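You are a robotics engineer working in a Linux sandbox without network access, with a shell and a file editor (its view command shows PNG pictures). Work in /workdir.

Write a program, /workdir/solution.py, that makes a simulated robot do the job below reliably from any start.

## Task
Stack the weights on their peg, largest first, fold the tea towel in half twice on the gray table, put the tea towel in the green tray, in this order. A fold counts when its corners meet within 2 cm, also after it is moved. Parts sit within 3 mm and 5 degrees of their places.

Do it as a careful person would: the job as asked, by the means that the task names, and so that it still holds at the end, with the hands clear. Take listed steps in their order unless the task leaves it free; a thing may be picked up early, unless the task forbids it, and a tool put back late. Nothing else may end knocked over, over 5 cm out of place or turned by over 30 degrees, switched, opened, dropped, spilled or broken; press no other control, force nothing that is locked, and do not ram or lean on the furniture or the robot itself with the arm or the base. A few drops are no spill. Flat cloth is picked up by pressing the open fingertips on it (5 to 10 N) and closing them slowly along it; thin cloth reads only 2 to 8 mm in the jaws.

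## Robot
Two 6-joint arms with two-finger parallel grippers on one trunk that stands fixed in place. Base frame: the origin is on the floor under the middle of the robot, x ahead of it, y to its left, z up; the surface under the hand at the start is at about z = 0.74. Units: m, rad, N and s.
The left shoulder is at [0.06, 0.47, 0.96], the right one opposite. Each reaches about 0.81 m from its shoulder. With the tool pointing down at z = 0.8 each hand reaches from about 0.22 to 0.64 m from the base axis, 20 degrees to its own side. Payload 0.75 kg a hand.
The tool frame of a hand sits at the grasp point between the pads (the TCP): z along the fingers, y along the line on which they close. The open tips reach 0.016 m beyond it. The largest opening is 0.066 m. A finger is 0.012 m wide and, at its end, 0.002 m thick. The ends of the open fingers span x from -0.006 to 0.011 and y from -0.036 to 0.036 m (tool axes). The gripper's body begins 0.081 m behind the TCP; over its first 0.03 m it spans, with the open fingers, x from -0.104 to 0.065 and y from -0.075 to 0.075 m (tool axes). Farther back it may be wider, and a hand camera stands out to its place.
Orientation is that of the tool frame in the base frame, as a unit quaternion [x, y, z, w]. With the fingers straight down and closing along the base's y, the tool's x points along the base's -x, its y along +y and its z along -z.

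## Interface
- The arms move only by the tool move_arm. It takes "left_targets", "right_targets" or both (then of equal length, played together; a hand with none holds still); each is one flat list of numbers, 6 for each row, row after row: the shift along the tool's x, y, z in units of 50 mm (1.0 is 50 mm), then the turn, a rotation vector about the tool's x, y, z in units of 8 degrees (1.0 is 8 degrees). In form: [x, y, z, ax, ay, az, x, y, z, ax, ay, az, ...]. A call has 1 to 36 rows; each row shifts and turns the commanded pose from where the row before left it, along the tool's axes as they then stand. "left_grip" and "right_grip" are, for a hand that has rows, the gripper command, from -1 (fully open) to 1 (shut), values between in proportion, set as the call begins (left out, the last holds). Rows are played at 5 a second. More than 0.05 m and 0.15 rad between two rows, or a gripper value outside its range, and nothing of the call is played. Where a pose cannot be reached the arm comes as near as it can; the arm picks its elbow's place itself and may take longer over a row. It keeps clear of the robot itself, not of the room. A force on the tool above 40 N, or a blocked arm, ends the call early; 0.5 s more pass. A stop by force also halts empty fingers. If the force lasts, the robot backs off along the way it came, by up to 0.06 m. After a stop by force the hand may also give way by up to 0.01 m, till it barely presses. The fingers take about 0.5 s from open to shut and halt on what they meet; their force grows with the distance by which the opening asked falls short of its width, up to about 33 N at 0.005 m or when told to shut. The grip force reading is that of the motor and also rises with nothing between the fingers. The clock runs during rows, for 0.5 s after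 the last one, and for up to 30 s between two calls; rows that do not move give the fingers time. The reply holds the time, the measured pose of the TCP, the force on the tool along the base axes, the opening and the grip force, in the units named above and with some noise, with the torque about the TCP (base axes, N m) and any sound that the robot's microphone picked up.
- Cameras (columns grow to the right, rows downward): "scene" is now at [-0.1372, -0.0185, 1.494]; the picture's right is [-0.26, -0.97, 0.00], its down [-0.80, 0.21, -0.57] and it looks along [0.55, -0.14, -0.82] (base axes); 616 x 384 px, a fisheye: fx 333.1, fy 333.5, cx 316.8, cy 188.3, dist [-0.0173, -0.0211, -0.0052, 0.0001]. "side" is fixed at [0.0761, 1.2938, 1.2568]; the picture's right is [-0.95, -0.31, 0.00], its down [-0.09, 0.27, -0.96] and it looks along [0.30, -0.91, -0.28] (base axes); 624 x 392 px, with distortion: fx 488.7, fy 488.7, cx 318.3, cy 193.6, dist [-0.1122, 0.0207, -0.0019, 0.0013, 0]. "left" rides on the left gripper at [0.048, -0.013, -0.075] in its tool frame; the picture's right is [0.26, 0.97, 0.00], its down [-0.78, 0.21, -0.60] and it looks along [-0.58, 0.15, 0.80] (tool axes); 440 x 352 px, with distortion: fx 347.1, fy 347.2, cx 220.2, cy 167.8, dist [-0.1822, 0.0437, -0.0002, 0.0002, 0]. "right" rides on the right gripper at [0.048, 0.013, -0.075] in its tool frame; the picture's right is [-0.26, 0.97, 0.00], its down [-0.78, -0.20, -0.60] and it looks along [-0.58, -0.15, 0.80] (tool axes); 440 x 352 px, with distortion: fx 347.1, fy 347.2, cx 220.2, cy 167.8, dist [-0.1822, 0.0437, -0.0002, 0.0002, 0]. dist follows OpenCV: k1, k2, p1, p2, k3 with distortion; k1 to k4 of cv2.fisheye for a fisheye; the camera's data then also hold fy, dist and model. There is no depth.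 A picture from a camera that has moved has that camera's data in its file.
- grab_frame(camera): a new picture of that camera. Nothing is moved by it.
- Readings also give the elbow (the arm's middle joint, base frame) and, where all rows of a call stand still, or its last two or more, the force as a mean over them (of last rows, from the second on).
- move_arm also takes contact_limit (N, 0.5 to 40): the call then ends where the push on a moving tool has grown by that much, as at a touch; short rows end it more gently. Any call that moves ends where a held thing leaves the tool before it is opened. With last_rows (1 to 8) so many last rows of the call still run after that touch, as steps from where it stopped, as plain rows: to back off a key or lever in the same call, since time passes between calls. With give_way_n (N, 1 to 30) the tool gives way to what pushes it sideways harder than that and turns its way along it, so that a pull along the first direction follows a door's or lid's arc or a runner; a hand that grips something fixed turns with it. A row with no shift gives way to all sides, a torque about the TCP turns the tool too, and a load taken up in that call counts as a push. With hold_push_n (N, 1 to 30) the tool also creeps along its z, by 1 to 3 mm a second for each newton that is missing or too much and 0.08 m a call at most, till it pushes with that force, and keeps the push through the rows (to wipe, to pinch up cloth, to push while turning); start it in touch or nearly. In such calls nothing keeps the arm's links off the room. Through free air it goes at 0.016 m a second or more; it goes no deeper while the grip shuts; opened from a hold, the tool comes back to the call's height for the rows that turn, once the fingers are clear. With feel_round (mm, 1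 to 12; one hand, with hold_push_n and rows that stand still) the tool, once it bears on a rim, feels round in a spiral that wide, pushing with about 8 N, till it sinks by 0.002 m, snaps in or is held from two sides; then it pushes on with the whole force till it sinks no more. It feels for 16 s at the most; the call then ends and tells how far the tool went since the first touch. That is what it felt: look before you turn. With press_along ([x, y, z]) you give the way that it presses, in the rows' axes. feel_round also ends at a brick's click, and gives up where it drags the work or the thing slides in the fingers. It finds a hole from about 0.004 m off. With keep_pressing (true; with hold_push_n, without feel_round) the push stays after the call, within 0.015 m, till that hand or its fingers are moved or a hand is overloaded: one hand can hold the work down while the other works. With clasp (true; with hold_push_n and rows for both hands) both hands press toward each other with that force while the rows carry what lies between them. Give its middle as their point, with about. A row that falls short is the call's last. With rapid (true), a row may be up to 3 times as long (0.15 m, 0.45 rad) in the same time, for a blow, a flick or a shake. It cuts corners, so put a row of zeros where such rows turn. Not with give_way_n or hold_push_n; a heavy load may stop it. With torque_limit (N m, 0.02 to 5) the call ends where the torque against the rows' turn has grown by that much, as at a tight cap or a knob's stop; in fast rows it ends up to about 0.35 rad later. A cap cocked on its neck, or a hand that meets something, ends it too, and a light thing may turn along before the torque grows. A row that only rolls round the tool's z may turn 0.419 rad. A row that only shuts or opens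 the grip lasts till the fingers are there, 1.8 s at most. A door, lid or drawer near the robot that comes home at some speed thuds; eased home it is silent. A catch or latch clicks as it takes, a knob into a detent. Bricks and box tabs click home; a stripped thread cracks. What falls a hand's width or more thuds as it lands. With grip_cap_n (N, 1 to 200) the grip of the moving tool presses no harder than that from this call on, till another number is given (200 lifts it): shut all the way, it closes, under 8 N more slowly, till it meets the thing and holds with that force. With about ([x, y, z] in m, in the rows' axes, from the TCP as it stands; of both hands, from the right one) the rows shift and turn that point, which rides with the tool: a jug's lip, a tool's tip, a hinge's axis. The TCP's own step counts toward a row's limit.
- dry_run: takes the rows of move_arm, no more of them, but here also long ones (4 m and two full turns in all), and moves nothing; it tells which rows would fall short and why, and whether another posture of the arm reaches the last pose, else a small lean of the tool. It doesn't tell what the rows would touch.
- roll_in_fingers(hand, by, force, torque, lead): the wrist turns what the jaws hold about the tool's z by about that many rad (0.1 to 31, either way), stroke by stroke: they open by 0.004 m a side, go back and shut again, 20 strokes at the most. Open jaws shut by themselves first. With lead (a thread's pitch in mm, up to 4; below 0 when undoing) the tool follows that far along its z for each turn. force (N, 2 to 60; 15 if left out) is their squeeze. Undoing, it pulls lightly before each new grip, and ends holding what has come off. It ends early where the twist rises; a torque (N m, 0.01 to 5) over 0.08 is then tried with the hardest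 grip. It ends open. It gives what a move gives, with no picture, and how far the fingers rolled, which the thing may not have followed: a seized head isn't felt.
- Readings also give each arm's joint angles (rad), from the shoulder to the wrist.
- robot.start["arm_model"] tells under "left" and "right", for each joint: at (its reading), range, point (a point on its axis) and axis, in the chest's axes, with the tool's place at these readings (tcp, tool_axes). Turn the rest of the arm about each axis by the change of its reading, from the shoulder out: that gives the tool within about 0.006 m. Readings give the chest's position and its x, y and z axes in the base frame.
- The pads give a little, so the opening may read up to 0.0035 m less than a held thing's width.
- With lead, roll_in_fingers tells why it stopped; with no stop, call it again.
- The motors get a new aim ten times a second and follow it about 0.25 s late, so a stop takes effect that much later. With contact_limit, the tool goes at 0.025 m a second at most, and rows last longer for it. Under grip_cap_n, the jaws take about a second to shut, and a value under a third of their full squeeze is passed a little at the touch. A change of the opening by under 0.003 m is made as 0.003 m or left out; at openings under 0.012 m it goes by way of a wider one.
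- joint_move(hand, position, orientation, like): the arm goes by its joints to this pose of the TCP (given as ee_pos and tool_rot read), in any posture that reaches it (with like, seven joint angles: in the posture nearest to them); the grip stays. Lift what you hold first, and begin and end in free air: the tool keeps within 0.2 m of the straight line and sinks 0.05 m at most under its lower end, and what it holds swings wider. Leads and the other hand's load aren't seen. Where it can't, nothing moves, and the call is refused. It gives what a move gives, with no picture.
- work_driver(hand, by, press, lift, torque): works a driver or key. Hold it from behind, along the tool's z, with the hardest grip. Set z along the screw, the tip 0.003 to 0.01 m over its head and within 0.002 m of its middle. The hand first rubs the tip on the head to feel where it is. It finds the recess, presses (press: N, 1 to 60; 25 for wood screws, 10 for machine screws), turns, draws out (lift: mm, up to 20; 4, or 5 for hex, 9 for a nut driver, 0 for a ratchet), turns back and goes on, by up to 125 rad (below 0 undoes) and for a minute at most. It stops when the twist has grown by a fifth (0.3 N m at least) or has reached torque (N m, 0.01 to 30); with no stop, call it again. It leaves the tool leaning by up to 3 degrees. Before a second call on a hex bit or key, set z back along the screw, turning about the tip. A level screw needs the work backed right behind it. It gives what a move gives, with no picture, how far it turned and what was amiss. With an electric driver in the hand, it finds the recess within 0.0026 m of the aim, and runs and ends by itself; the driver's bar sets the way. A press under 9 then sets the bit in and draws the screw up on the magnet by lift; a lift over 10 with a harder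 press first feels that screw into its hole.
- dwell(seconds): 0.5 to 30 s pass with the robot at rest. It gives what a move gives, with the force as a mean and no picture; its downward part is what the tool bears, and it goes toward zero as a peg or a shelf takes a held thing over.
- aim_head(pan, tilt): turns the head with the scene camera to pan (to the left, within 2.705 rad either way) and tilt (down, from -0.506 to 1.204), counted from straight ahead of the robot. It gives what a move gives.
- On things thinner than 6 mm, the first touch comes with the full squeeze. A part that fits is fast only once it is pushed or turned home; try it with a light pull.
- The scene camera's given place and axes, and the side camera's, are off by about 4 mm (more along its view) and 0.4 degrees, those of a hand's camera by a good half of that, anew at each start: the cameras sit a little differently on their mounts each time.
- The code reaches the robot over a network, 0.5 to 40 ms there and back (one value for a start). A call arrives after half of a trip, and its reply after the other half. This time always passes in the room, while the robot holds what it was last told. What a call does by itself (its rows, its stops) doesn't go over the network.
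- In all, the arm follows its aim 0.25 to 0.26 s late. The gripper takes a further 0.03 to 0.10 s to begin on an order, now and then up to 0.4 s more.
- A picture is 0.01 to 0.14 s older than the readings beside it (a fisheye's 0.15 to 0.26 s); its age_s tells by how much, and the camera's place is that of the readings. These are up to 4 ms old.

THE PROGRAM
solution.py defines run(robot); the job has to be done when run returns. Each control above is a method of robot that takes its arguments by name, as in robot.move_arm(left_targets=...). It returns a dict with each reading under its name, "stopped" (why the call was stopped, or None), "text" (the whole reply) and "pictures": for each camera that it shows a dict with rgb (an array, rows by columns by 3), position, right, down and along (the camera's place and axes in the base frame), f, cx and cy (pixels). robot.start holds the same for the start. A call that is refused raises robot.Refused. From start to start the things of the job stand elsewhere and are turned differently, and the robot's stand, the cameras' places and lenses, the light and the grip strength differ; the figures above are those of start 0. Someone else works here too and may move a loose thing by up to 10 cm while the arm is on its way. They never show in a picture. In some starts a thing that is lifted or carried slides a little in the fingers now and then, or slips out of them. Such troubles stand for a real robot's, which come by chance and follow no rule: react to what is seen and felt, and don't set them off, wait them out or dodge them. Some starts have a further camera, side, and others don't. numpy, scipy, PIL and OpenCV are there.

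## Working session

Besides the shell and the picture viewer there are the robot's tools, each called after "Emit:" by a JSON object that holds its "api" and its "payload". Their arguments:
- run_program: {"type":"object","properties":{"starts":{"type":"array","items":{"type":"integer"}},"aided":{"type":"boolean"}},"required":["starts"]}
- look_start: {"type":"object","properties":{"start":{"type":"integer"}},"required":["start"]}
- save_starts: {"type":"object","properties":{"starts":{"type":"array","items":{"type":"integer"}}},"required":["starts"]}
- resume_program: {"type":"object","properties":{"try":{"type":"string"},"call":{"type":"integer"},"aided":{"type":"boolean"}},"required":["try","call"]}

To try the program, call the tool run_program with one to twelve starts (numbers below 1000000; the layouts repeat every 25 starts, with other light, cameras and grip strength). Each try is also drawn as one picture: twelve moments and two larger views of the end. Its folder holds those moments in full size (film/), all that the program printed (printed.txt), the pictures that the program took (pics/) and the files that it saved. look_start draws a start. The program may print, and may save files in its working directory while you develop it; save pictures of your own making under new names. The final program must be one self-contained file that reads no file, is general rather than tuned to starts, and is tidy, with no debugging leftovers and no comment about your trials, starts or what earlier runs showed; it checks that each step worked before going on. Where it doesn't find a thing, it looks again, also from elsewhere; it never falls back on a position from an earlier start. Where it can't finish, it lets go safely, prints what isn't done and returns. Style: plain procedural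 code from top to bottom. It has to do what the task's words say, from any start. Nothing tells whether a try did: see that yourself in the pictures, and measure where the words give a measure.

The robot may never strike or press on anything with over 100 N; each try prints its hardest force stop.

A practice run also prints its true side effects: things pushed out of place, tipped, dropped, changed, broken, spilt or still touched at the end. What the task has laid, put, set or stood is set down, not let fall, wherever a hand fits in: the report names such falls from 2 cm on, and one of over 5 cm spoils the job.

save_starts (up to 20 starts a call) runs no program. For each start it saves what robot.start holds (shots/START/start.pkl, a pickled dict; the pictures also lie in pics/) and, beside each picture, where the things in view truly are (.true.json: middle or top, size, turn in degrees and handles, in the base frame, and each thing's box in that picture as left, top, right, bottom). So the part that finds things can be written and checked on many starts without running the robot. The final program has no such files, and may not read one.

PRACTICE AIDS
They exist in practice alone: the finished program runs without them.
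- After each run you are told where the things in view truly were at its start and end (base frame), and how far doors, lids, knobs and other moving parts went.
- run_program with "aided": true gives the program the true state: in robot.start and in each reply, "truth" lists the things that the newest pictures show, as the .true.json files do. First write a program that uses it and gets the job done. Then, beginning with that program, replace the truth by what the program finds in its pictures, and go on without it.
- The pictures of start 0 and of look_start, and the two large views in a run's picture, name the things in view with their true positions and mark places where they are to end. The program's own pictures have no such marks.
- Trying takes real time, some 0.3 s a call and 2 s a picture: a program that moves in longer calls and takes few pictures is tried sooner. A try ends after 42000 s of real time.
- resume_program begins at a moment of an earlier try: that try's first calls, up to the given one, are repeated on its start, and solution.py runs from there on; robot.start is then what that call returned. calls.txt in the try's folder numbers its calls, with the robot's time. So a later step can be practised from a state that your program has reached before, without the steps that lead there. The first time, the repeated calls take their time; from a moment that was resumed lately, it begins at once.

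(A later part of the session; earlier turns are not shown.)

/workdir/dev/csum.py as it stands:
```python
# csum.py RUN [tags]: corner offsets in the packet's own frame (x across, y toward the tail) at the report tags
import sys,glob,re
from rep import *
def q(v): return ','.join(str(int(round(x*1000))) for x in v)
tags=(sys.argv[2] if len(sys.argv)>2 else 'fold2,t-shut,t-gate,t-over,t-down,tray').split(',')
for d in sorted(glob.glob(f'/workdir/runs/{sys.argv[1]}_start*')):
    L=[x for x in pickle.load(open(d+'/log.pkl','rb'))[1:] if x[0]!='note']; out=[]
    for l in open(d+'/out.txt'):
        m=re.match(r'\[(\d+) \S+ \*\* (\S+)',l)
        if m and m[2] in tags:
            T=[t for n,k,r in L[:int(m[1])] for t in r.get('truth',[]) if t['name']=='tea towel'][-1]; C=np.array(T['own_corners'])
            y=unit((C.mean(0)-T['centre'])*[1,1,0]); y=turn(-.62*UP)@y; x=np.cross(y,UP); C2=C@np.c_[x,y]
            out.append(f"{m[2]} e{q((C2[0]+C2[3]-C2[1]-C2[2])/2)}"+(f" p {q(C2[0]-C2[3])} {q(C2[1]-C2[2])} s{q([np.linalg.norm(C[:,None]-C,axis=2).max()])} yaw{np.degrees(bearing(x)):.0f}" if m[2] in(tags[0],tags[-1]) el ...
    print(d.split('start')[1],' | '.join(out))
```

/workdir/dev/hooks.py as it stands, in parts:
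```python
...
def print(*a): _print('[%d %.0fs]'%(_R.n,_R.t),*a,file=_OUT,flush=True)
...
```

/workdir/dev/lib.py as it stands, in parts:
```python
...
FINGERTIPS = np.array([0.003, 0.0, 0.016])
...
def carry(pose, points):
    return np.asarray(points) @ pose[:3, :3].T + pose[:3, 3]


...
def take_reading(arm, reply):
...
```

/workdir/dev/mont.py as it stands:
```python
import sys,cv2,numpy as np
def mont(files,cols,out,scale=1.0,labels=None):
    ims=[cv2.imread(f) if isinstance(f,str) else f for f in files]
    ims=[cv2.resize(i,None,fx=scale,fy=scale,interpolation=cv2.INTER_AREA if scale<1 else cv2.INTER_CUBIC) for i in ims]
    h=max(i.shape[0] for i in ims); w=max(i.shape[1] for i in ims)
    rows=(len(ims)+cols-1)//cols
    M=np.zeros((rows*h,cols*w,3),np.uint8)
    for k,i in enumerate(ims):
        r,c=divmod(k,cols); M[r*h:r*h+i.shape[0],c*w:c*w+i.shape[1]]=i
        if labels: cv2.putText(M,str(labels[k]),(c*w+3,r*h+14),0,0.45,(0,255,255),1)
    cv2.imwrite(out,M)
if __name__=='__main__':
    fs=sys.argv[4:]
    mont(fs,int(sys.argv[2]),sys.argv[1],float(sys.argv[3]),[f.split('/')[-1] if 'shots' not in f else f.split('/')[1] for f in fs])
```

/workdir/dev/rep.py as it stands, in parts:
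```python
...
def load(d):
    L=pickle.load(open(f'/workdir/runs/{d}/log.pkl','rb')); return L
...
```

View /workdir/view/a.png

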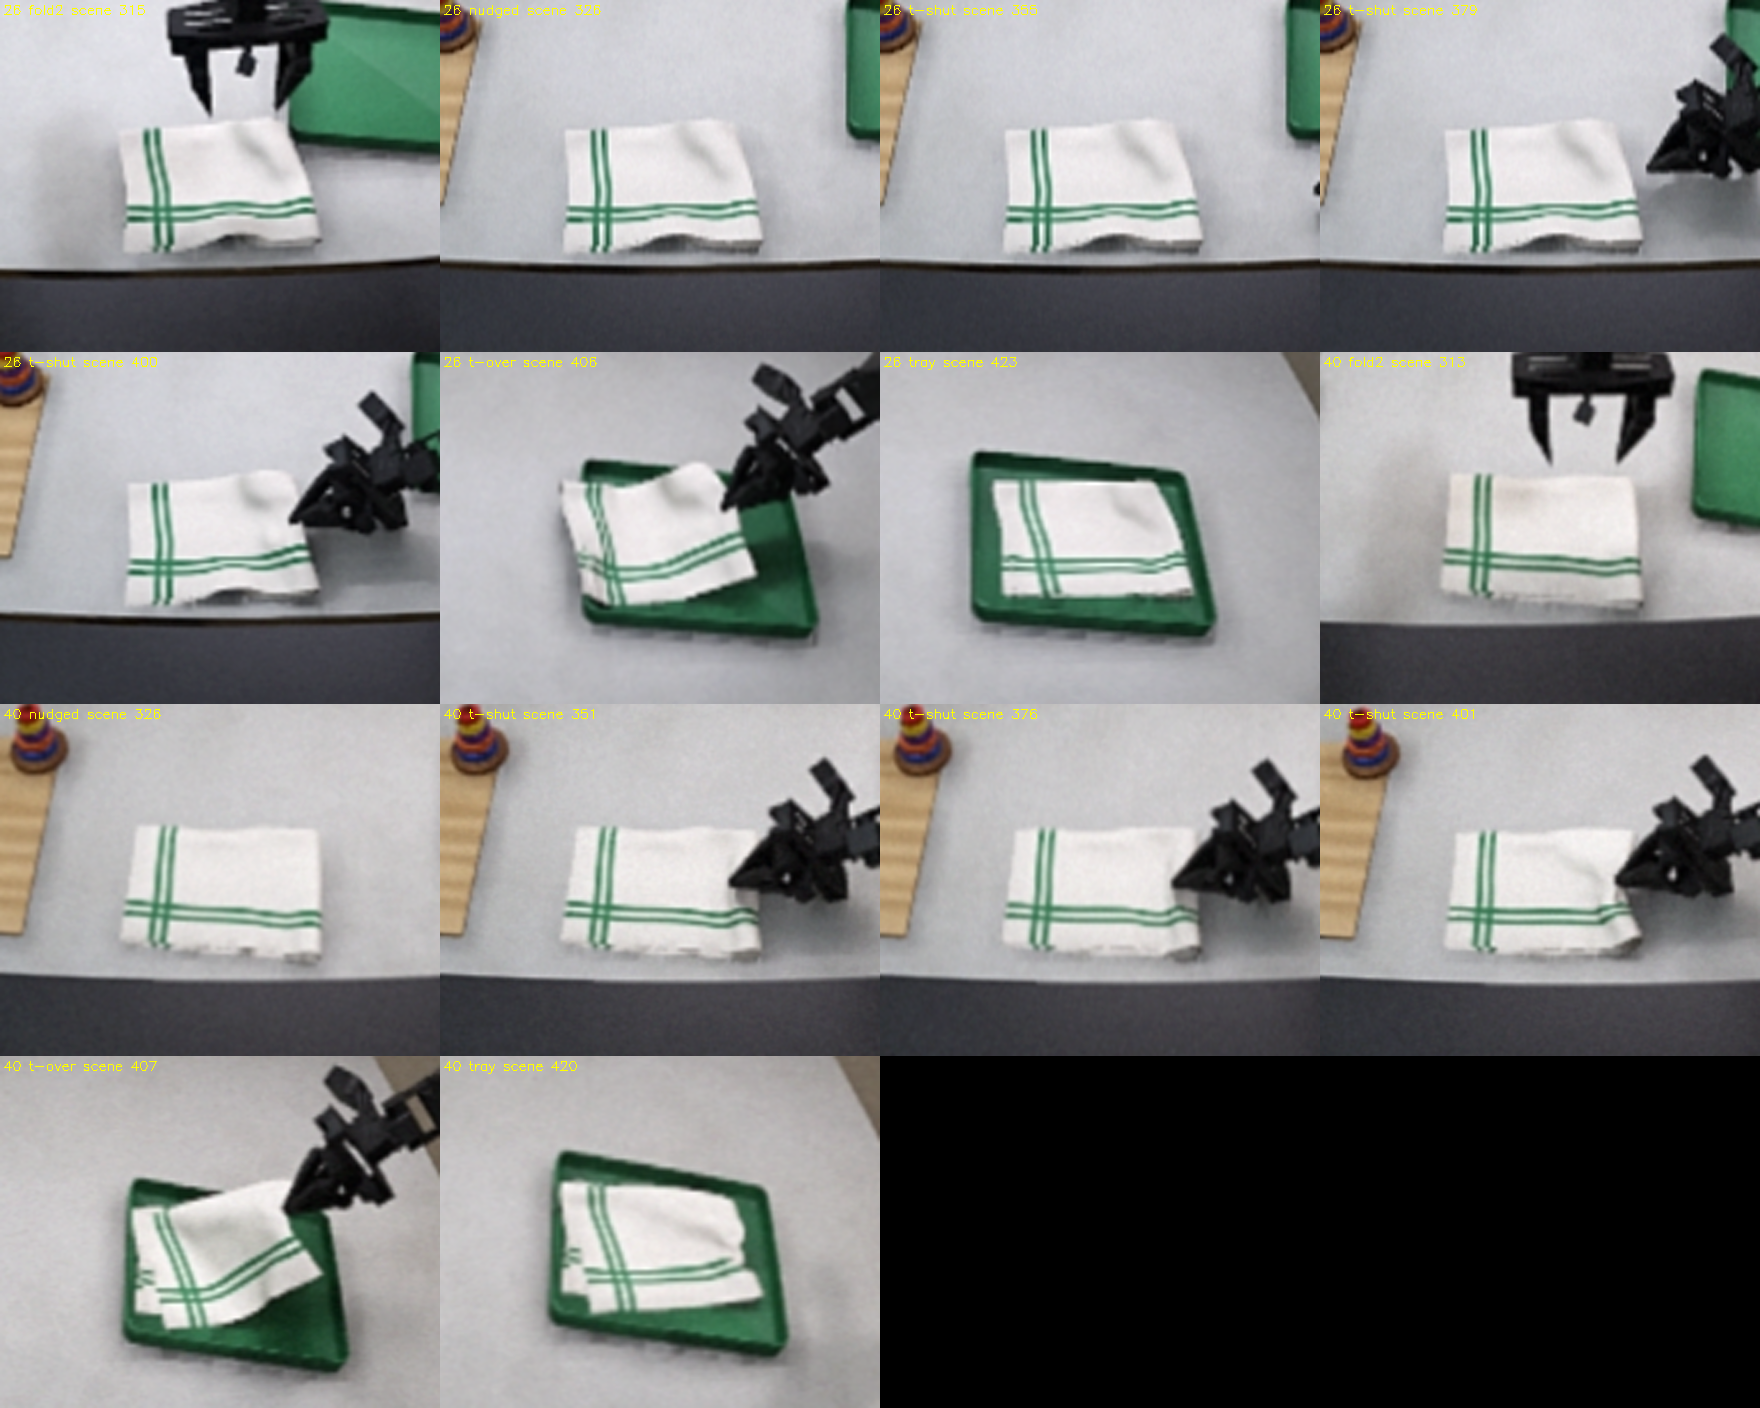

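```bash
cd /workdir; grep -E 'crossing|box' runs/030_start26/out.txt | tail -12 | cut -c1-150; cd dev; python3 tags.py 030 26 'pinch|fold1|r-open|up' scene,right,left 4 1; cp ../view/a.png ../view/b.png; python3 tags.py 030 40 't-ready|t-in|t-shut' right 3 1
```

```text
[295 390s] crossing 0.38 [299.  -23.8 743. ] [ -1. -44.   0.]
[300 392s] crossing 0.5 [ 322.2 -154.9  864. ] [ 1.   0.1 -4. ]
[305 396s] crossing 0.38 [299.1 -24.8 743. ] [ 0.1 -1.   0. ]
[316 405s] crossing 0.37 [301.6 -28.6 747. ] [ 2.4 -3.7  0. ]
[318 409s] box 0.9 (array([ 0.495, -0.334,  0.74 ]), np.float64(-96.0))
[318 409s] crossing 0.36 [301.6 -28.6 747. ] [ 0. -0.  0.]
[328 430s] box 0.9 (array([ 0.495, -0.334,  0.74 ]), np.float64(-96.0))
[328 430s] crossing 0.18 [303.5 -52.5 747. ] [  2.  -23.9   0. ]
[357 463s] box 0.9 (array([ 0.495, -0.334,  0.74 ]), np.float64(-96.0))
[357 463s] crossing 0.24 [298.4  58.  747. ] [ -5.1 110.5   0. ]
[381 491s] box 0.9 (array([ 0.495, -0.334,  0.74 ]), np.float64(-96.0))
[381 491s] crossing 0.37 [296.  106.9 747. ] [-2.5 48.9  0. ]
8
9
```

View /workdir/view/b.png

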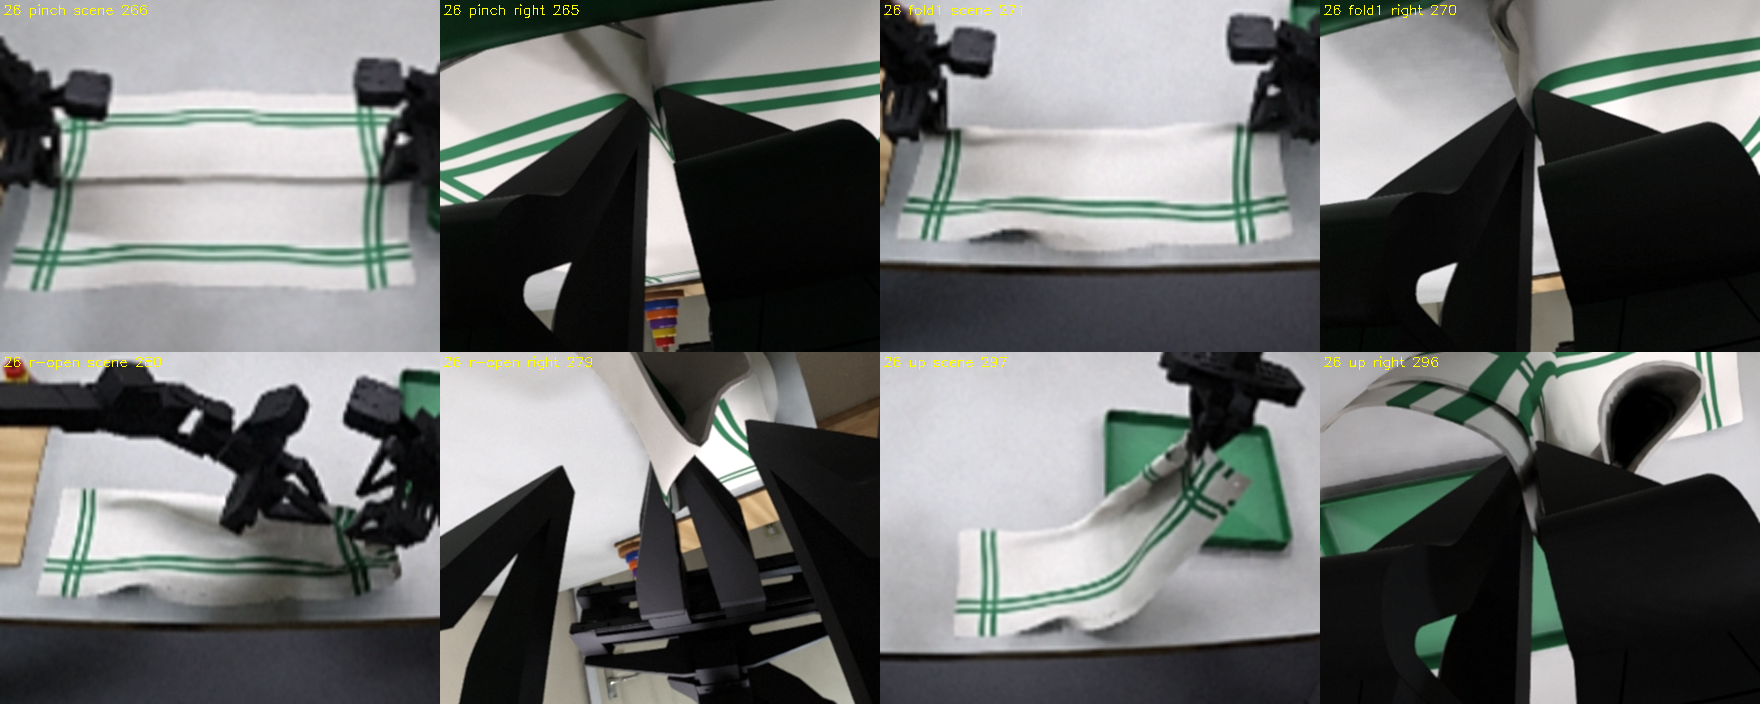

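View /workdir/view/a.png

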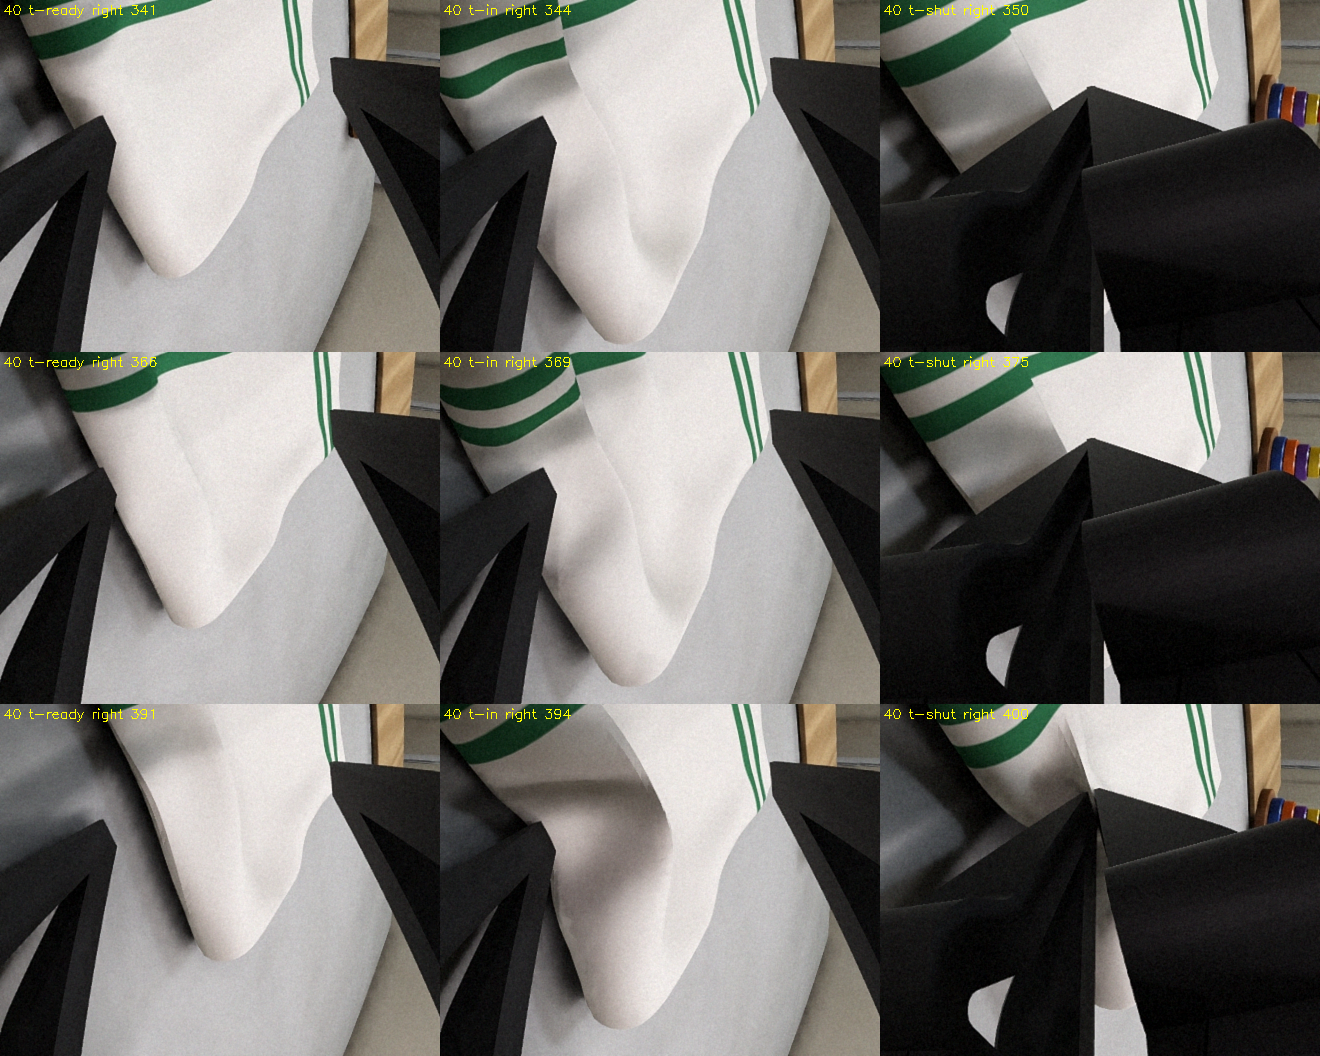

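```bash
cd /workdir/dev; python3 tags.py 030 27,32,33,34,38,43,44,45,46 't-ready|t-in' right 6 0.7; grep -hE 'room|t-ready|t-shut' ../runs/030_start{27,32,33,34,38,43,44,45,46}/out.txt | sed 's/pairs.*spread/s/' | cut -c1-120
```

```text
18
[330 418s] room 1.0 [-45,-999,0]
[340 431s] ** t-ready s 22 at [315,-50] 0.767 0.27 [65.9] [[384,-255,740],[0,0,3]]
[349 437s] ** t-shut s 18 at [314,-34] 0.783 0.25 [3.2] 
[317 402s] room 0.09735700074155548 [15,-1000,0]
[328 424s] room 0.17711239571290965 [0,-1000,0]
[338 438s] ** t-ready s 20 at [266,88] 0.771 0.27 [66.0] [[338,-121,740],[0,0,7]]
[347 445s] ** t-shut s 19 at [265,120] 0.78 0.26 [2.9] 
[324 422s] room 1.0 [-65,-998,0]
[335 437s] ** t-ready s 15 at [260,7] 0.768 0.27 [66.1] [[325,-211,740],[0,0,3]]
[344 444s] ** t-shut s 15 at [260,18] 0.784 0.25 [3.1] 
[320 402s] room 1.0 [-45,-999,0]
[328 413s] ** t-ready s 14 at [258,-6] 0.769 0.26 [66.0] [[326,-228,740],[0,0,11]]
[337 420s] ** t-shut s 14 at [258,5] 0.779 0.25 [2.3] 
[326 410s] room 0.1697957759776413 [15,-1000,0]
[336 423s] ** t-ready s 16 at [315,-41] 0.768 0.26 [65.6] [[391,-252,740],[0,0,5]]
[345 430s] ** t-shut s 16 at [314,-32] 0.783 0.24 [2.4] 
[348 454s] room 1.0 [-50,-999,0]
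[362 471s] ** t-ready s 13 at [266,34] 0.77 0.26 [66.0] [[328,-183,740],[0,0,1]]
[371 477s] ** t-shut s 13 at [265,38] 0.786 0.25 [2.6] 
[310 392s] room 1.0 [-5,-1000,0]
[318 404s] ** t-ready s 15 at [263,16] 0.773 0.27 [65.5] [[334,-211,740],[0,0,8]]
[327 411s] ** t-shut s 16 at [260,42] 0.78 0.25 [1.8] 
[365 494s] room 1.0 [-40,-999,0]
[378 510s] ** t-ready s 14 at [270,-2] 0.77 0.27 [65.9] [[339,-216,740],[0,0,4]]
[387 517s] ** t-shut s 14 at [270,4] 0.784 0.25 [3.0] 
[332 445s] room 1.0 [-40,-999,0]
[341 457s] ** t-ready s 13 at [263,28] 0.769 0.27 [65.5] [[325,-195,740],[0,0,9]]
[350 464s] ** t-shut s 14 at [262,38] 0.78 0.25 [2.5] 
```

View /workdir/view/a.png

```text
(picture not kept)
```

```bash
cd /workdir/dev; cat kn.py; cat > t_cr.py <<'E'
import sys,re,pickle
from rep import *
import kn
for s in sys.argv[2].split(','):
    r=f'{sys.argv[1]}_start{s}'
    A=pickle.load(open(f'/workdir/runs/{r}/log.pkl','rb')); cal=[x[2] for x in A if x[0]=='note' and x[1]=='cal'][0]; arm=cal['arms'][1]
    L=[x for x in A[1:] if x[0]!='note']
    lines=open(f'/workdir/runs/{r}/out.txt').read().split('\n')
    ready=[(int(re.match(r'\[(\d+)',l)[1]),eval(l.split()[-1])) for l in lines if '** t-ready' in l]
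    rooms=[int(re.match(r'\[(\d+)',l)[1]) for l in lines if '] room' in l]
    for n,ex in ready:
        a=max(x for x in rooms if x<n); print(s,'crease',ex)
        for i in range(a,n+8):
            name,kw,rep=L[i]
            if name!='move_arm': continue
            take_reading(arm,rep); P=arm['pose']; side=np.array([0,-np.sign(P[2,1])/2,0])
            print('  ',i+1,np.round((carry(P,FINGERTIPS+arm['width']*side))*1000-ex[0]),np.round(arm['force']),round(arm['width']*1000,1),np.round(arm['q'],2),'roll',round(np.arcsin(abs(P[2,1])),2),(rep['stopped'] or '')[:30])
E
python3 t_cr.py 030 40,33,34
```

```text
from rep import *
exec(open('/workdir/exp/known.py').read())
GAUGE={0:(2,-2.7),2:(-1.6,-.7),5:(9.6,-3.9),7:(1.4,0),8:(1.9,-.3),9:(-.2,-3.9),10:(-6.4,-.5),13:(0,-1.5),15:(.3,-2.9),24:(-.8,-2.1)}
def kpics(r):
    L=load(r); rob=types.SimpleNamespace(start=L[0][2]); arms=[make_arm(rob,h) for h in('left','right')]
    s,SP=known_start(rob,arms); arms,P=pics(L,arms)
    for p in P:
        if p['hand']=='scene': p['pose']=SP
    return arms,P,np.r_[GAUGE[s],0]/1000
def cpics(r):
    "pictures of a run with its own calibration (or the stored one); also tags -> (call, towel truth, right arm pose)"
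    import re,copy
    L=load(r); rob=types.SimpleNamespace(start=L[0][2]); arms=[make_arm(rob,h) for h in('left','right')]
    cal=[x for n,k,x in L if n=='note' and k=='cal']; lib.print=lambda *a:0
    if cal:
        for a,b in zip(arms,cal[-1]['arms']): a['errors']=b['errors']; a['white']=b['white']
        arms,P=pics(L,arms)
        for p in P:
            if p['hand']=='scene': p['pose']=p['pose']@cal[-1]['head']
    else: arms,P,_=kpics(r)
    C=[x for x in L[1:] if x[0]!='note']; tags={}
    for l in open(f'/workdir/runs/{r}/out.txt'):
        m=re.match(r'\[(\d+) \S+ \*\* (\S+)',l)
        if m:
            n=int(m[1]); T=[t for _,_,x in C[:n] for t in x.get('truth',[]) if t['name']=='tea towel']; last=[x for _,_,x in C[:n] if 'left_ee_pos' in x][-1]
            for a in arms: take_reading(a,last)
            tags[m[2]]=dict(call=n,C=np.array(T[-1]['own_corners']) if T else None,T=T[-1] if T else None,arms=copy.deepcopy(arms),**{h:([p for p in P if p['hand']==h and n-4<p['call']<=n] or [None])[-1] for h in('left','right','scene')})
    return arms,P,tags
def mm(v): return str(np.round(np.asarray(v)*1000).astype(int).tolist()).replace(' ','')
lib.mm=mm
40 crease [[326, -85, 740], [0, 0, 3]]
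   329 [ -7.  -7. 109.] [-1. -2.  1.] 66.0 [ 0.69  0.3   2.19  1.81  0.66 -0.82] roll 1.01 
   330 [ -2. -12.  15.] [-2. -2.  2.] 66.0 [ 0.68  0.58  2.18  2.1   0.76 -1.2 ] roll 1.01 
   331 [ -1. -12.  11.] [-0. -2.  2.] 66.0 [ 0.68  0.6   2.17  2.11  0.76 -1.22] roll 1.01 
   332 [ -2. -12.   8.] [-2. -0.  2.] 66.0 [ 0.68  0.61  2.17  2.13  0.77 -1.23] roll 1.01 
   333 [ -3. -12.   4.] [-3. -1.  3.] 66.0 [ 0.68  0.62  2.17  2.13  0.77 -1.24] roll 1.01 
   334 [ -1. -11.   1.] [-2. -4.  4.] 65.8 [ 0.68  0.63  2.17  2.14  0.78 -1.25] roll 1.01 
   335 [ -1. -10.   1.] [-4. -8. 11.] 65.3 [ 0.68  0.64  2.16  2.14  0.79 -1.26] roll 1.02 
   336 [ -4. -15.   1.] [ 1.  2. -4.] 66.0 [ 0.67  0.62  2.17  2.11  0.77 -1.22] roll 1.0 
   337 [ -4. -10.  12.] [ 2.  1. -4.] 66.0 [ 0.7   0.58  2.17  2.11  0.73 -1.22] roll 0.99 
   338 [-10.  -1.  22.] [ 2.  1. -4.] 66.0 [ 0.73  0.55  2.18  2.11  0.69 -1.22] roll 0.97 
   339 [-17.   9.  35.] [ 3.  2. -3.] 66.0 [ 0.78  0.5   2.18  2.11  0.65 -1.22] roll 0.96 
   340 [-8. -1. 27.] [0. 0. 1.] 66.0 [ 0.73  0.53  2.18  2.11  0.68 -1.22] roll 0.97 
   343 [ 1. 31.  6.] [-2. -3.  4.] 65.8 [ 0.76  0.65  2.05  2.13  0.7  -1.14] roll 1.01 
   346 [ 0. 31. 14.] [ 2.  3. -3.] 39.6 [ 0.75  0.65  2.06  2.13  0.7  -1.15] roll 1.0 
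   347 [ 0. 34. 23.] [ 3.  2. -3.] 17.8 [ 0.75  0.65  2.07  2.13  0.7  -1.16] roll 1.0 
   348 [-0. 37. 32.] [ 2.  2. -3.] 0.0 [ 0.74  0.64  2.08  2.12  0.71 -1.15] roll 1.0 
   349 [-0. 37. 32.] [ 1.  2. -4.] 0.0 [ 0.74  0.64  2.08  2.13  0.71 -1.16] roll 1.0 
40 crease [[328, -85, 740], [0, 0, 3]]
   354 [ -6.  -9. 108.] [-3. -3.  1.] 65.8 [ 0.68  0.3   2.19  1.8   0.68 -0.82] roll 1.01 
   355 [ -2. -11.  15.] [-1. -2.  2.] 65.8 [ 0.67  0.59  2.16  2.07  0.76 -1.18] roll 1.01 
   356 [ -2. -12.  11.] [-1. -2.  3.] 65.8 [ 0.67  0.6   2.16  2.08  0.76 -1.2 ] roll 1.01 
   357 [ -2. -11.   7.] [-1. -1.  3.] 65.8 [ 0.67  0.62  2.16  2.09  0.77 -1.21] roll 1.01 
   358 [ -2. -11.   3.] [-1. -1.  2.] 65.8 [ 0.67  0.63  2.16  2.1   0.78 -1.22] roll 1.01 
   359 [ -2. -10.   1.] [-3. -3.  6.] 65.5 [ 0.67  0.64  2.15  2.11  0.78 -1.23] roll 1.01 
   360 [ -1. -10.   1.] [-4. -8. 11.] 64.8 [ 0.67  0.64  2.15  2.11  0.78 -1.23] roll 1.02 
   361 [ -5. -15.   2.] [ 1.  1. -3.] 65.8 [ 0.67  0.62  2.17  2.1   0.77 -1.21] roll 1.0 
   362 [-13.  -4.  13.] [ 2.  1. -4.] 65.8 [ 0.72  0.58  2.17  2.09  0.72 -1.21] roll 0.98 
   363 [-19.   5.  24.] [ 2.  1. -3.] 65.8 [ 0.75  0.54  2.17  2.09  0.69 -1.21] roll 0.97 
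   364 [-25.  14.  36.] [ 2.  1. -3.] 65.8 [ 0.79  0.5   2.17  2.08  0.64 -1.21] roll 0.95 
   365 [-10.  -4.  18.] [-0. -0.  0.] 65.8 [ 0.75  0.53  2.17  2.11  0.61 -1.23] roll 0.91 
   368 [ 1. 32.  6.] [-1. -2.  4.] 65.5 [ 0.76  0.66  2.04  2.12  0.69 -1.13] roll 1.0 
   371 [-2. 31. 12.] [ 2.  2. -2.] 39.6 [ 0.75  0.66  2.05  2.1   0.7  -1.13] roll 0.99 
   372 [-0. 34. 22.] [ 2.  3. -4.] 18.5 [ 0.75  0.65  2.07  2.12  0.7  -1.15] roll 0.99 
   373 [-2. 37. 31.] [ 1.  2. -3.] 0.0 [ 0.74  0.65  2.08  2.11  0.71 -1.15] roll 0.99 
   374 [-2. 37. 31.] [ 1.  2. -3.] 0.0 [ 0.74  0.65  2.08  2.11  0.71 -1.15] roll 0.99 
40 crease [[333, -81, 740], [0, 0, 3]]
   379 [ -3.  -7. 109.] [-3. -1.  2.] 65.5 [ 0.67  0.33  2.13  1.73  0.71 -0.78] roll 1.02 
   380 [ -1. -13.  16.] [-2. -1.  2.] 65.5 [ 0.66  0.6   2.12  1.99  0.76 -1.13] roll 1.0 
   381 [  0. -12.  11.] [-2. -2.  2.] 65.5 [ 0.66  0.62  2.12  2.    0.76 -1.15] roll 1.0 
   382 [ -0. -12.   7.] [-1. -1.  2.] 65.5 [ 0.66  0.63  2.11  2.01  0.77 -1.16] roll 1.0 
   383 [  0. -12.   3.] [-2. -0.  2.] 65.5 [ 0.66  0.64  2.11  2.02  0.77 -1.18] roll 1.0 
   384 [  1. -11.   0.] [-4. -3.  6.] 65.3 [ 0.66  0.65  2.1   2.03  0.78 -1.18] roll 1.01 
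   385 [  2. -10.   1.] [-6. -8. 13.] 64.6 [ 0.66  0.66  2.1   2.04  0.78 -1.19] roll 1.02 
   386 [ -1. -13.   1.] [ 2.  2. -2.] 65.5 [ 0.66  0.65  2.11  2.02  0.78 -1.18] roll 1.01 
   387 [  1. -15.   5.] [1. 1. 1.] 65.5 [ 0.63  0.65  2.12  2.02  0.81 -1.17] roll 1.03 
   388 [ -5. -13.   1.] [ 2. -0. -4.] 65.5 [ 0.66  0.64  2.12  2.02  0.78 -1.17] roll 1.0 
   389 [ -1. -13.   6.] [ 2.  1. -4.] 65.5 [ 0.67  0.62  2.12  2.02  0.73 -1.17] roll 0.98 
   390 [  1. -14.   7.] [-0. -0.  2.] 65.5 [ 0.66  0.62  2.12  2.01  0.74 -1.17] roll 0.98 
   393 [ 3. 31.  5.] [-2. -3.  3.] 65.5 [ 0.75  0.68  1.99  2.04  0.69 -1.08] roll 1.0 
   396 [ 0. 31. 12.] [ 1.  2. -3.] 39.6 [ 0.74  0.68  2.01  2.04  0.71 -1.1 ] roll 0.99 
   397 [-1. 35. 22.] [ 2.  1. -3.] 17.5 [ 0.73  0.67  2.02  2.04  0.71 -1.1 ] roll 1.0 
   398 [ 0. 36. 29.] [2. 1. 1.] 1.9 [ 0.72  0.67  2.02  2.03  0.72 -1.1 ] roll 1.0 
   399 [ 0. 36. 29.] [ 1.  2. -1.] 1.9 [ 0.72  0.67  2.03  2.03  0.72 -1.1 ] roll 1.0 
33 crease [[325, -211, 740], [0, 0, 3]]
   325 [ -4.  -6. 107.] [-3. -2.  2.] 66.1 [ 0.32  0.18  2.41  1.56  0.9  -0.93] roll 1.01 
   326 [  0. -11.  14.] [-2. -1.  1.] 66.1 [ 0.31  0.52  2.39  1.8   0.93 -1.32] roll 1.01 
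   327 [  1. -11.  10.] [-2. -1.  2.] 66.1 [ 0.31  0.54  2.38  1.81  0.94 -1.34] roll 1.01 
   328 [  0. -11.   5.] [-2. -0.  4.] 66.1 [ 0.3   0.56  2.38  1.82  0.94 -1.36] roll 1.01 
   329 [  1. -11.   2.] [-2.  0.  2.] 66.1 [ 0.31  0.57  2.38  1.84  0.94 -1.37] roll 1.01 
   330 [  1. -10.   1.] [-5. -6. 11.] 65.2 [ 0.31  0.58  2.38  1.85  0.95 -1.38] roll 1.02 
   331 [ -2. -13.   2.] [ 1.  0. -3.] 66.1 [ 0.31  0.56  2.39  1.83  0.93 -1.37] roll 1.0 
   332 [ -2. -13.   3.] [ 2.  1. -3.] 66.1 [ 0.3   0.56  2.39  1.83  0.93 -1.37] roll 1.0 
   333 [ -2. -14.   3.] [ 2. -0. -4.] 66.1 [ 0.31  0.55  2.39  1.83  0.92 -1.37] roll 0.99 
   336 [ 2. 31.  4.] [-2. -2.  1.] 66.1 [ 0.45  0.57  2.32  1.93  0.88 -1.31] roll 1.0 
   339 [ 2. 32. 13.] [ 2.  2. -1.] 40.0 [ 0.43  0.57  2.33  1.93  0.89 -1.33] roll 1.0 
   340 [ 0. 35. 23.] [ 2.  1. -4.] 18.0 [ 0.42  0.56  2.34  1.92  0.89 -1.32] roll 0.99 
   341 [ 1. 36. 31.] [2. 0. 0.] 3.1 [ 0.41  0.56  2.34  1.91  0.89 -1.32] roll 0.99 
   342 [ 2. 36. 31.] [ 2.  0. -1.] 3.1 [ 0.41  0.56  2.34  1.91  0.89 -1.32] roll 0.99 
34 crease [[326, -228, 740], [0, 0, 11]]
   321 [ -4.  -7. 109.] [-3. -3.  2.] 66.0 [ 0.26  0.22  2.36  1.44  1.04 -0.84] roll 1.02 
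   322 [  2. -10.  13.] [-1.  0.  2.] 66.0 [ 0.26  0.57  2.33  1.67  1.03 -1.23] roll 1.01 
   323 [  3. -10.  10.] [-1. -0.  2.] 66.0 [ 0.26  0.58  2.33  1.69  1.03 -1.25] roll 1.01 
   324 [  2. -10.   9.] [-5. -9. 13.] 65.3 [ 0.26  0.59  2.33  1.69  1.03 -1.25] roll 1.01 
   325 [ -4. -13.   9.] [ 2.  1. -4.] 66.0 [ 0.25  0.58  2.35  1.68  1.03 -1.25] roll 1.0 
   326 [ -1. -14.  11.] [ 2.  2. -4.] 66.0 [ 0.25  0.57  2.35  1.68  1.03 -1.24] roll 1.0 
   329 [ 1. 31. 12.] [-3. -2.  2.] 66.0 [ 0.4   0.59  2.29  1.81  0.98 -1.2 ] roll 1.0 
   332 [-1. 32. 20.] [ 2.  1. -4.] 40.0 [ 0.39  0.58  2.3   1.79  0.98 -1.2 ] roll 1.0 
   333 [-2. 35. 32.] [ 2.  2. -3.] 17.9 [ 0.38  0.58  2.31  1.78  0.98 -1.2 ] roll 1.0 
   334 [-1. 37. 38.] [ 1.  1. -0.] 2.3 [ 0.37  0.58  2.31  1.77  0.99 -1.2 ] roll 1.0 
   335 [-1. 37. 38.] [1. 2. 0.] 2.3 [ 0.37  0.58  2.31  1.77  0.99 -1.2 ] roll 1.0 
```

```bash
cd /workdir; cat runs/0{11,12,13,15,16,17,18,19,20,22,23}_start*/out.txt | grep -o '\*\* [a-zA-Z0-9-]*' | sort | uniq -c | sort -rn | head -40 | tr '\n' ' '; echo; for r in 019 020 021 022 023 024 025 029 030; do echo -n "$r: "; grep -h '\*\* fold1' runs/${r}_start*/out.txt | sed 's/.*pairs \[\[\([-0-9]*\),[^[]*\[\([-0-9]*\),.*/\1,\2/' | tr '\n' ' '; echo; done
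```

```text
     51 ** pinch1      51 ** fold1      47 ** up      47 ** half      47 ** fold2      44 ** shut      37 ** down      34 ** in      30 ** t-shut      30 ** t-in      29 ** arch      28 ** B      24 ** t-ready      20 ** tray      17 ** up2      14 ** t-over      14 ** t-gate      14 ** t-down      14 ** r-shut      14 ** r-ready      14 ** r-off      14 ** r-in      14 ** l-shut      14 ** l-ready      14 ** intray      14 ** R      10 ** ready      10 ** gather       6 ** turned       6 ** t-up       6 ** over       6 ** gate       4 ** pushed       3 ** first       2 ** stroke 
019: -4,-5 -13,-6 -3,-3 -5,-1 -4,-7 -2,-2 -6,-2 -2,-3 -1,-2 -4,-2 
020: -12,-5 -5,-5 -2,-19 -5,-4 -12,-5 -3,-2 -3,-5 
021: -5,-5 -3,-7 -6,-5 -10,-5 -9,-5 -1,-3 
022: -2,-17 -5,-5 -6,-4 -3,-5 
023: -2,-1 -25,-4 -8,-3 -283,15 -5,-4 -6,-6 -8,-5 -3,-4 -2,-3 -1,-3 
024: 0,-1 -9,-5 -4,-7 -5,-5 -9,-4 -1,-2 -10,-6 -5,-4 2,-2 2,-3 
025: -10,-2 -9,-5 -4,-5 4,-4 -3,-3 -1,-4 -7,-3 -7,-4 -9,-6 -10,-5 
029: -9,-8 -5,-6 -41,-10 -5,-1 -3,-2 -8,-6 -2,-10 1,-4 -10,-4 -1,-4 -6,-3 
030: -34,-3 -3,-3 -4,-2 -4,-6 0,-4 1,-3 -3,-3 -3,-5 -7,-4 -2,-3 -5,-2 
```

```bash
cd /workdir/dev; cat > t_moved.py <<'E'
import sys,re,pickle,glob
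import numpy as np
for d in sorted(sum((glob.glob(f'/workdir/runs/{r}_start*') for r in sys.argv[1].split(',')),[])):
    try: A=pickle.load(open(d+'/log.pkl','rb'))
    except Exception: continue
    L=[x for x in A[1:] if x[0]!='note']; T={t['name']:(t,0) for t in A[0][2].get('truth',[])}; H=[]
    for i,(n,k,r) in enumerate(L):
        if 'left_ee_pos' in r: H.append((i+1,np.array(r['left_ee_pos']),np.array(r['right_ee_pos'])))
        for t in r.get('truth',[]):
            nm=t['name']
            if nm in T and ('tray' in nm or 'board' in nm or 'stand' in nm):
                dd=np.array(t['centre'])-T[nm][0]['centre']
                if np.linalg.norm(dd)>(0.046 if 'stand' in nm else 0.012):
                    c=np.array(T[nm][0]['centre'])
                    print(d[14:],nm,T[nm][1],i+1,dd.round(3),'dist before',round(min([min(np.linalg.norm(h[1]-c),np.linalg.norm(h[2]-c)) for h in H if h[0]<=T[nm][1]] or [9]),3),'during',[round(min(np.linalg.norm(h[1]-c),np.linalg.norm(h[2]-c)),3) for h in H if T[nm][1]<h[0]<=i+1][:8])
            T[nm]=(t,i+1)
E
python3 t_moved.py 022,023,024,025,026,028,029,030 | sed 's/np.float64//g'; python3 csum.py 030 fold2,t-shut,t-gate,t-over,t-end,t-high,tray | cut -c1-220
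```

```text
26 fold2 e9,-2 p -36,14 10,-1 s39 yaw-1 | t-shut e10,-2 | t-shut e10,-2 | t-shut e9,-3 | t-gate e9,-1 | t-over e2,12 | t-end e2,11 | t-high e4,7 | tray e2,9 p -8,3 12,3 s16 yaw-3
27 fold2 e-6,-11 p -2,13 5,-8 s22 yaw-2 | t-shut e-5,-8 | t-gate e5,-5 | t-over e1,-4 | t-end e1,-4 | tray e1,-5 p -3,14 11,0 s16 yaw-1
32 fold2 e6,-7 p -4,13 7,-4 s20 yaw-2 | t-shut e6,-7 | t-gate e6,-2 | t-over e12,5 | t-end e11,6 | tray e11,6 p -7,9 11,3 s21 yaw-11
33 fold2 e-6,-3 p -4,15 10,-1 s15 yaw-4 | t-shut e-6,-3 | t-gate e-6,-1 | t-over e-2,4 | t-end e-2,2 | t-high e-2,1 | tray e-3,1 p -6,12 13,4 s14 yaw29
34 fold2 e-1,-1 p 0,14 3,-11 s14 yaw-4 | t-shut e-1,-1 | t-gate e0,1 | t-over e3,7 | t-end e2,8 | tray e1,7 p 2,19 6,-8 s21 yaw32
38 fold2 e2,-5 p 0,14 6,-3 s16 yaw-2 | t-shut e3,-5 | t-gate e3,-5 | t-over e2,6 | t-end e3,-1 | tray e3,-1 p 2,17 4,-3 s17 yaw14
40 fold2 e-3,-6 p -2,13 6,-9 s18 yaw-5 | t-shut e-3,-6 | t-shut e-3,-6 | t-shut e-3,-6 | t-gate e-1,-1 | t-over e9,12 | t-end e8,13 | tray e8,11 p -1,15 30,23 s38 yaw-6
43 fold2 e-1,-3 p -1,13 11,1 s13 yaw-5 | t-shut e-2,-3 | t-gate e-1,-2 | t-over e2,3 | t-end e2,4 | tray e2,3 p -2,14 11,1 s15 yaw10
44 fold2 e2,3 p -9,12 9,1 s15 yaw-4 | t-shut e3,3 | t-gate e3,7 | t-over e7,16 | t-end e6,15 | tray e6,15 p -9,13 12,4 s25 yaw5
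45 fold2 e-5,-4 p -4,13 11,-3 s14 yaw-4 | t-shut e-4,-4 | t-gate e-5,-3 | t-over e3,4 | t-end e3,6 | t-high e5,4 | tray e4,7 p -6,12 12,1 s16 yaw-0
46 fold2 e1,-1 p -1,13 9,-3 s13 yaw-5 | t-shut e1,-2 | t-gate e2,-1 | t-over e7,9 | t-end e6,10 | tray e5,14 p -1,14 11,-2 s23 yaw7
49 Traceback (most recent call last):
  File "/workdir/dev/t_moved.py", line 12, in <module>
    dd=np.array(t['centre'])-T[nm][0]['centre']
                ~^^^^^^^^^^
KeyError: 'centre'
```

```bash
cd /workdir/dev; sed -i "s/            nm=t\['name'\]/            nm=t['name']; t['centre']=t.get('centre') or t.get('top') or t.get('middle')\n            if nm in T: T[nm][0]['centre']=T[nm][0].get('centre') or T[nm][0].get('top')\n            if t['centre'] is None: continue/" t_moved.py; python3 t_moved.py 022,023,024,025,026,028,029,030 | sed 's/np.float64//g'; python3 - <<'E'
import pickle
A=pickle.load(open('/workdir/runs/030_start26/log.pkl','rb'))
for t in A[0][2]['truth']:
    if 'weight' not in t['name'] or 'board' in t['name']: print(t)
E
```

```text
023_start0 linen tray 86 87 [-0.005 -0.013  0.   ] dist before 0.202 during [(0.196)]
023_start0 green tray 86 87 [-0.005 -0.013  0.   ] dist before 0.199 during [(0.193)]
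026_start8 peg stand 17 18 [-0.009  0.047  0.004] dist before 0.029 during [(0.061)]
{'name': 'peg stand', 'centre': [0.58, 0.302, 0.795], 'size': [0.08, 0.08, 0.092], 'yaw': -16.0, 'tilt': 0, 'foot_top_z': [0.749, 0.841]}
{'name': 'tea towel', 'centre': [0.471, 0.047, 0.741], 'corners': [[0.309, 0.277, 0.741], [0.312, -0.166, 0.741], [0.627, -0.176, 0.742], [0.625, 0.268, 0.741]], 'top_z': 0.743, 'own_corners': [[0.309, 0.277, 0.741], [0.312, -0.166, 0.741], [0.627, -0.176, 0.742], [0.625, 0.268, 0.741]], 'lies_open': 1.0}
{'name': 'gray table', 'top': [0.632, -0.13, 0.74], 'size': [1.26, 0.78], 'yaw': 90.0}
{'name': 'linen tray', 'top': [0.492, -0.333, 0.744], 'size': [0.264, 0.224], 'yaw': -97.0}
{'name': 'weights board', 'centre': [0.452, 0.395, 0.744], 'size': [0.19, 0.3, 0.009], 'yaw': 90.0, 'tilt': 0, 'foot_top_z': [0.74, 0.749]}
{'name': 'green tray', 'centre': [0.492, -0.333, 0.755], 'size': [0.27, 0.23, 0.03], 'yaw': -97.0, 'tilt': 0, 'foot_top_z': [0.74, 0.77]}
```

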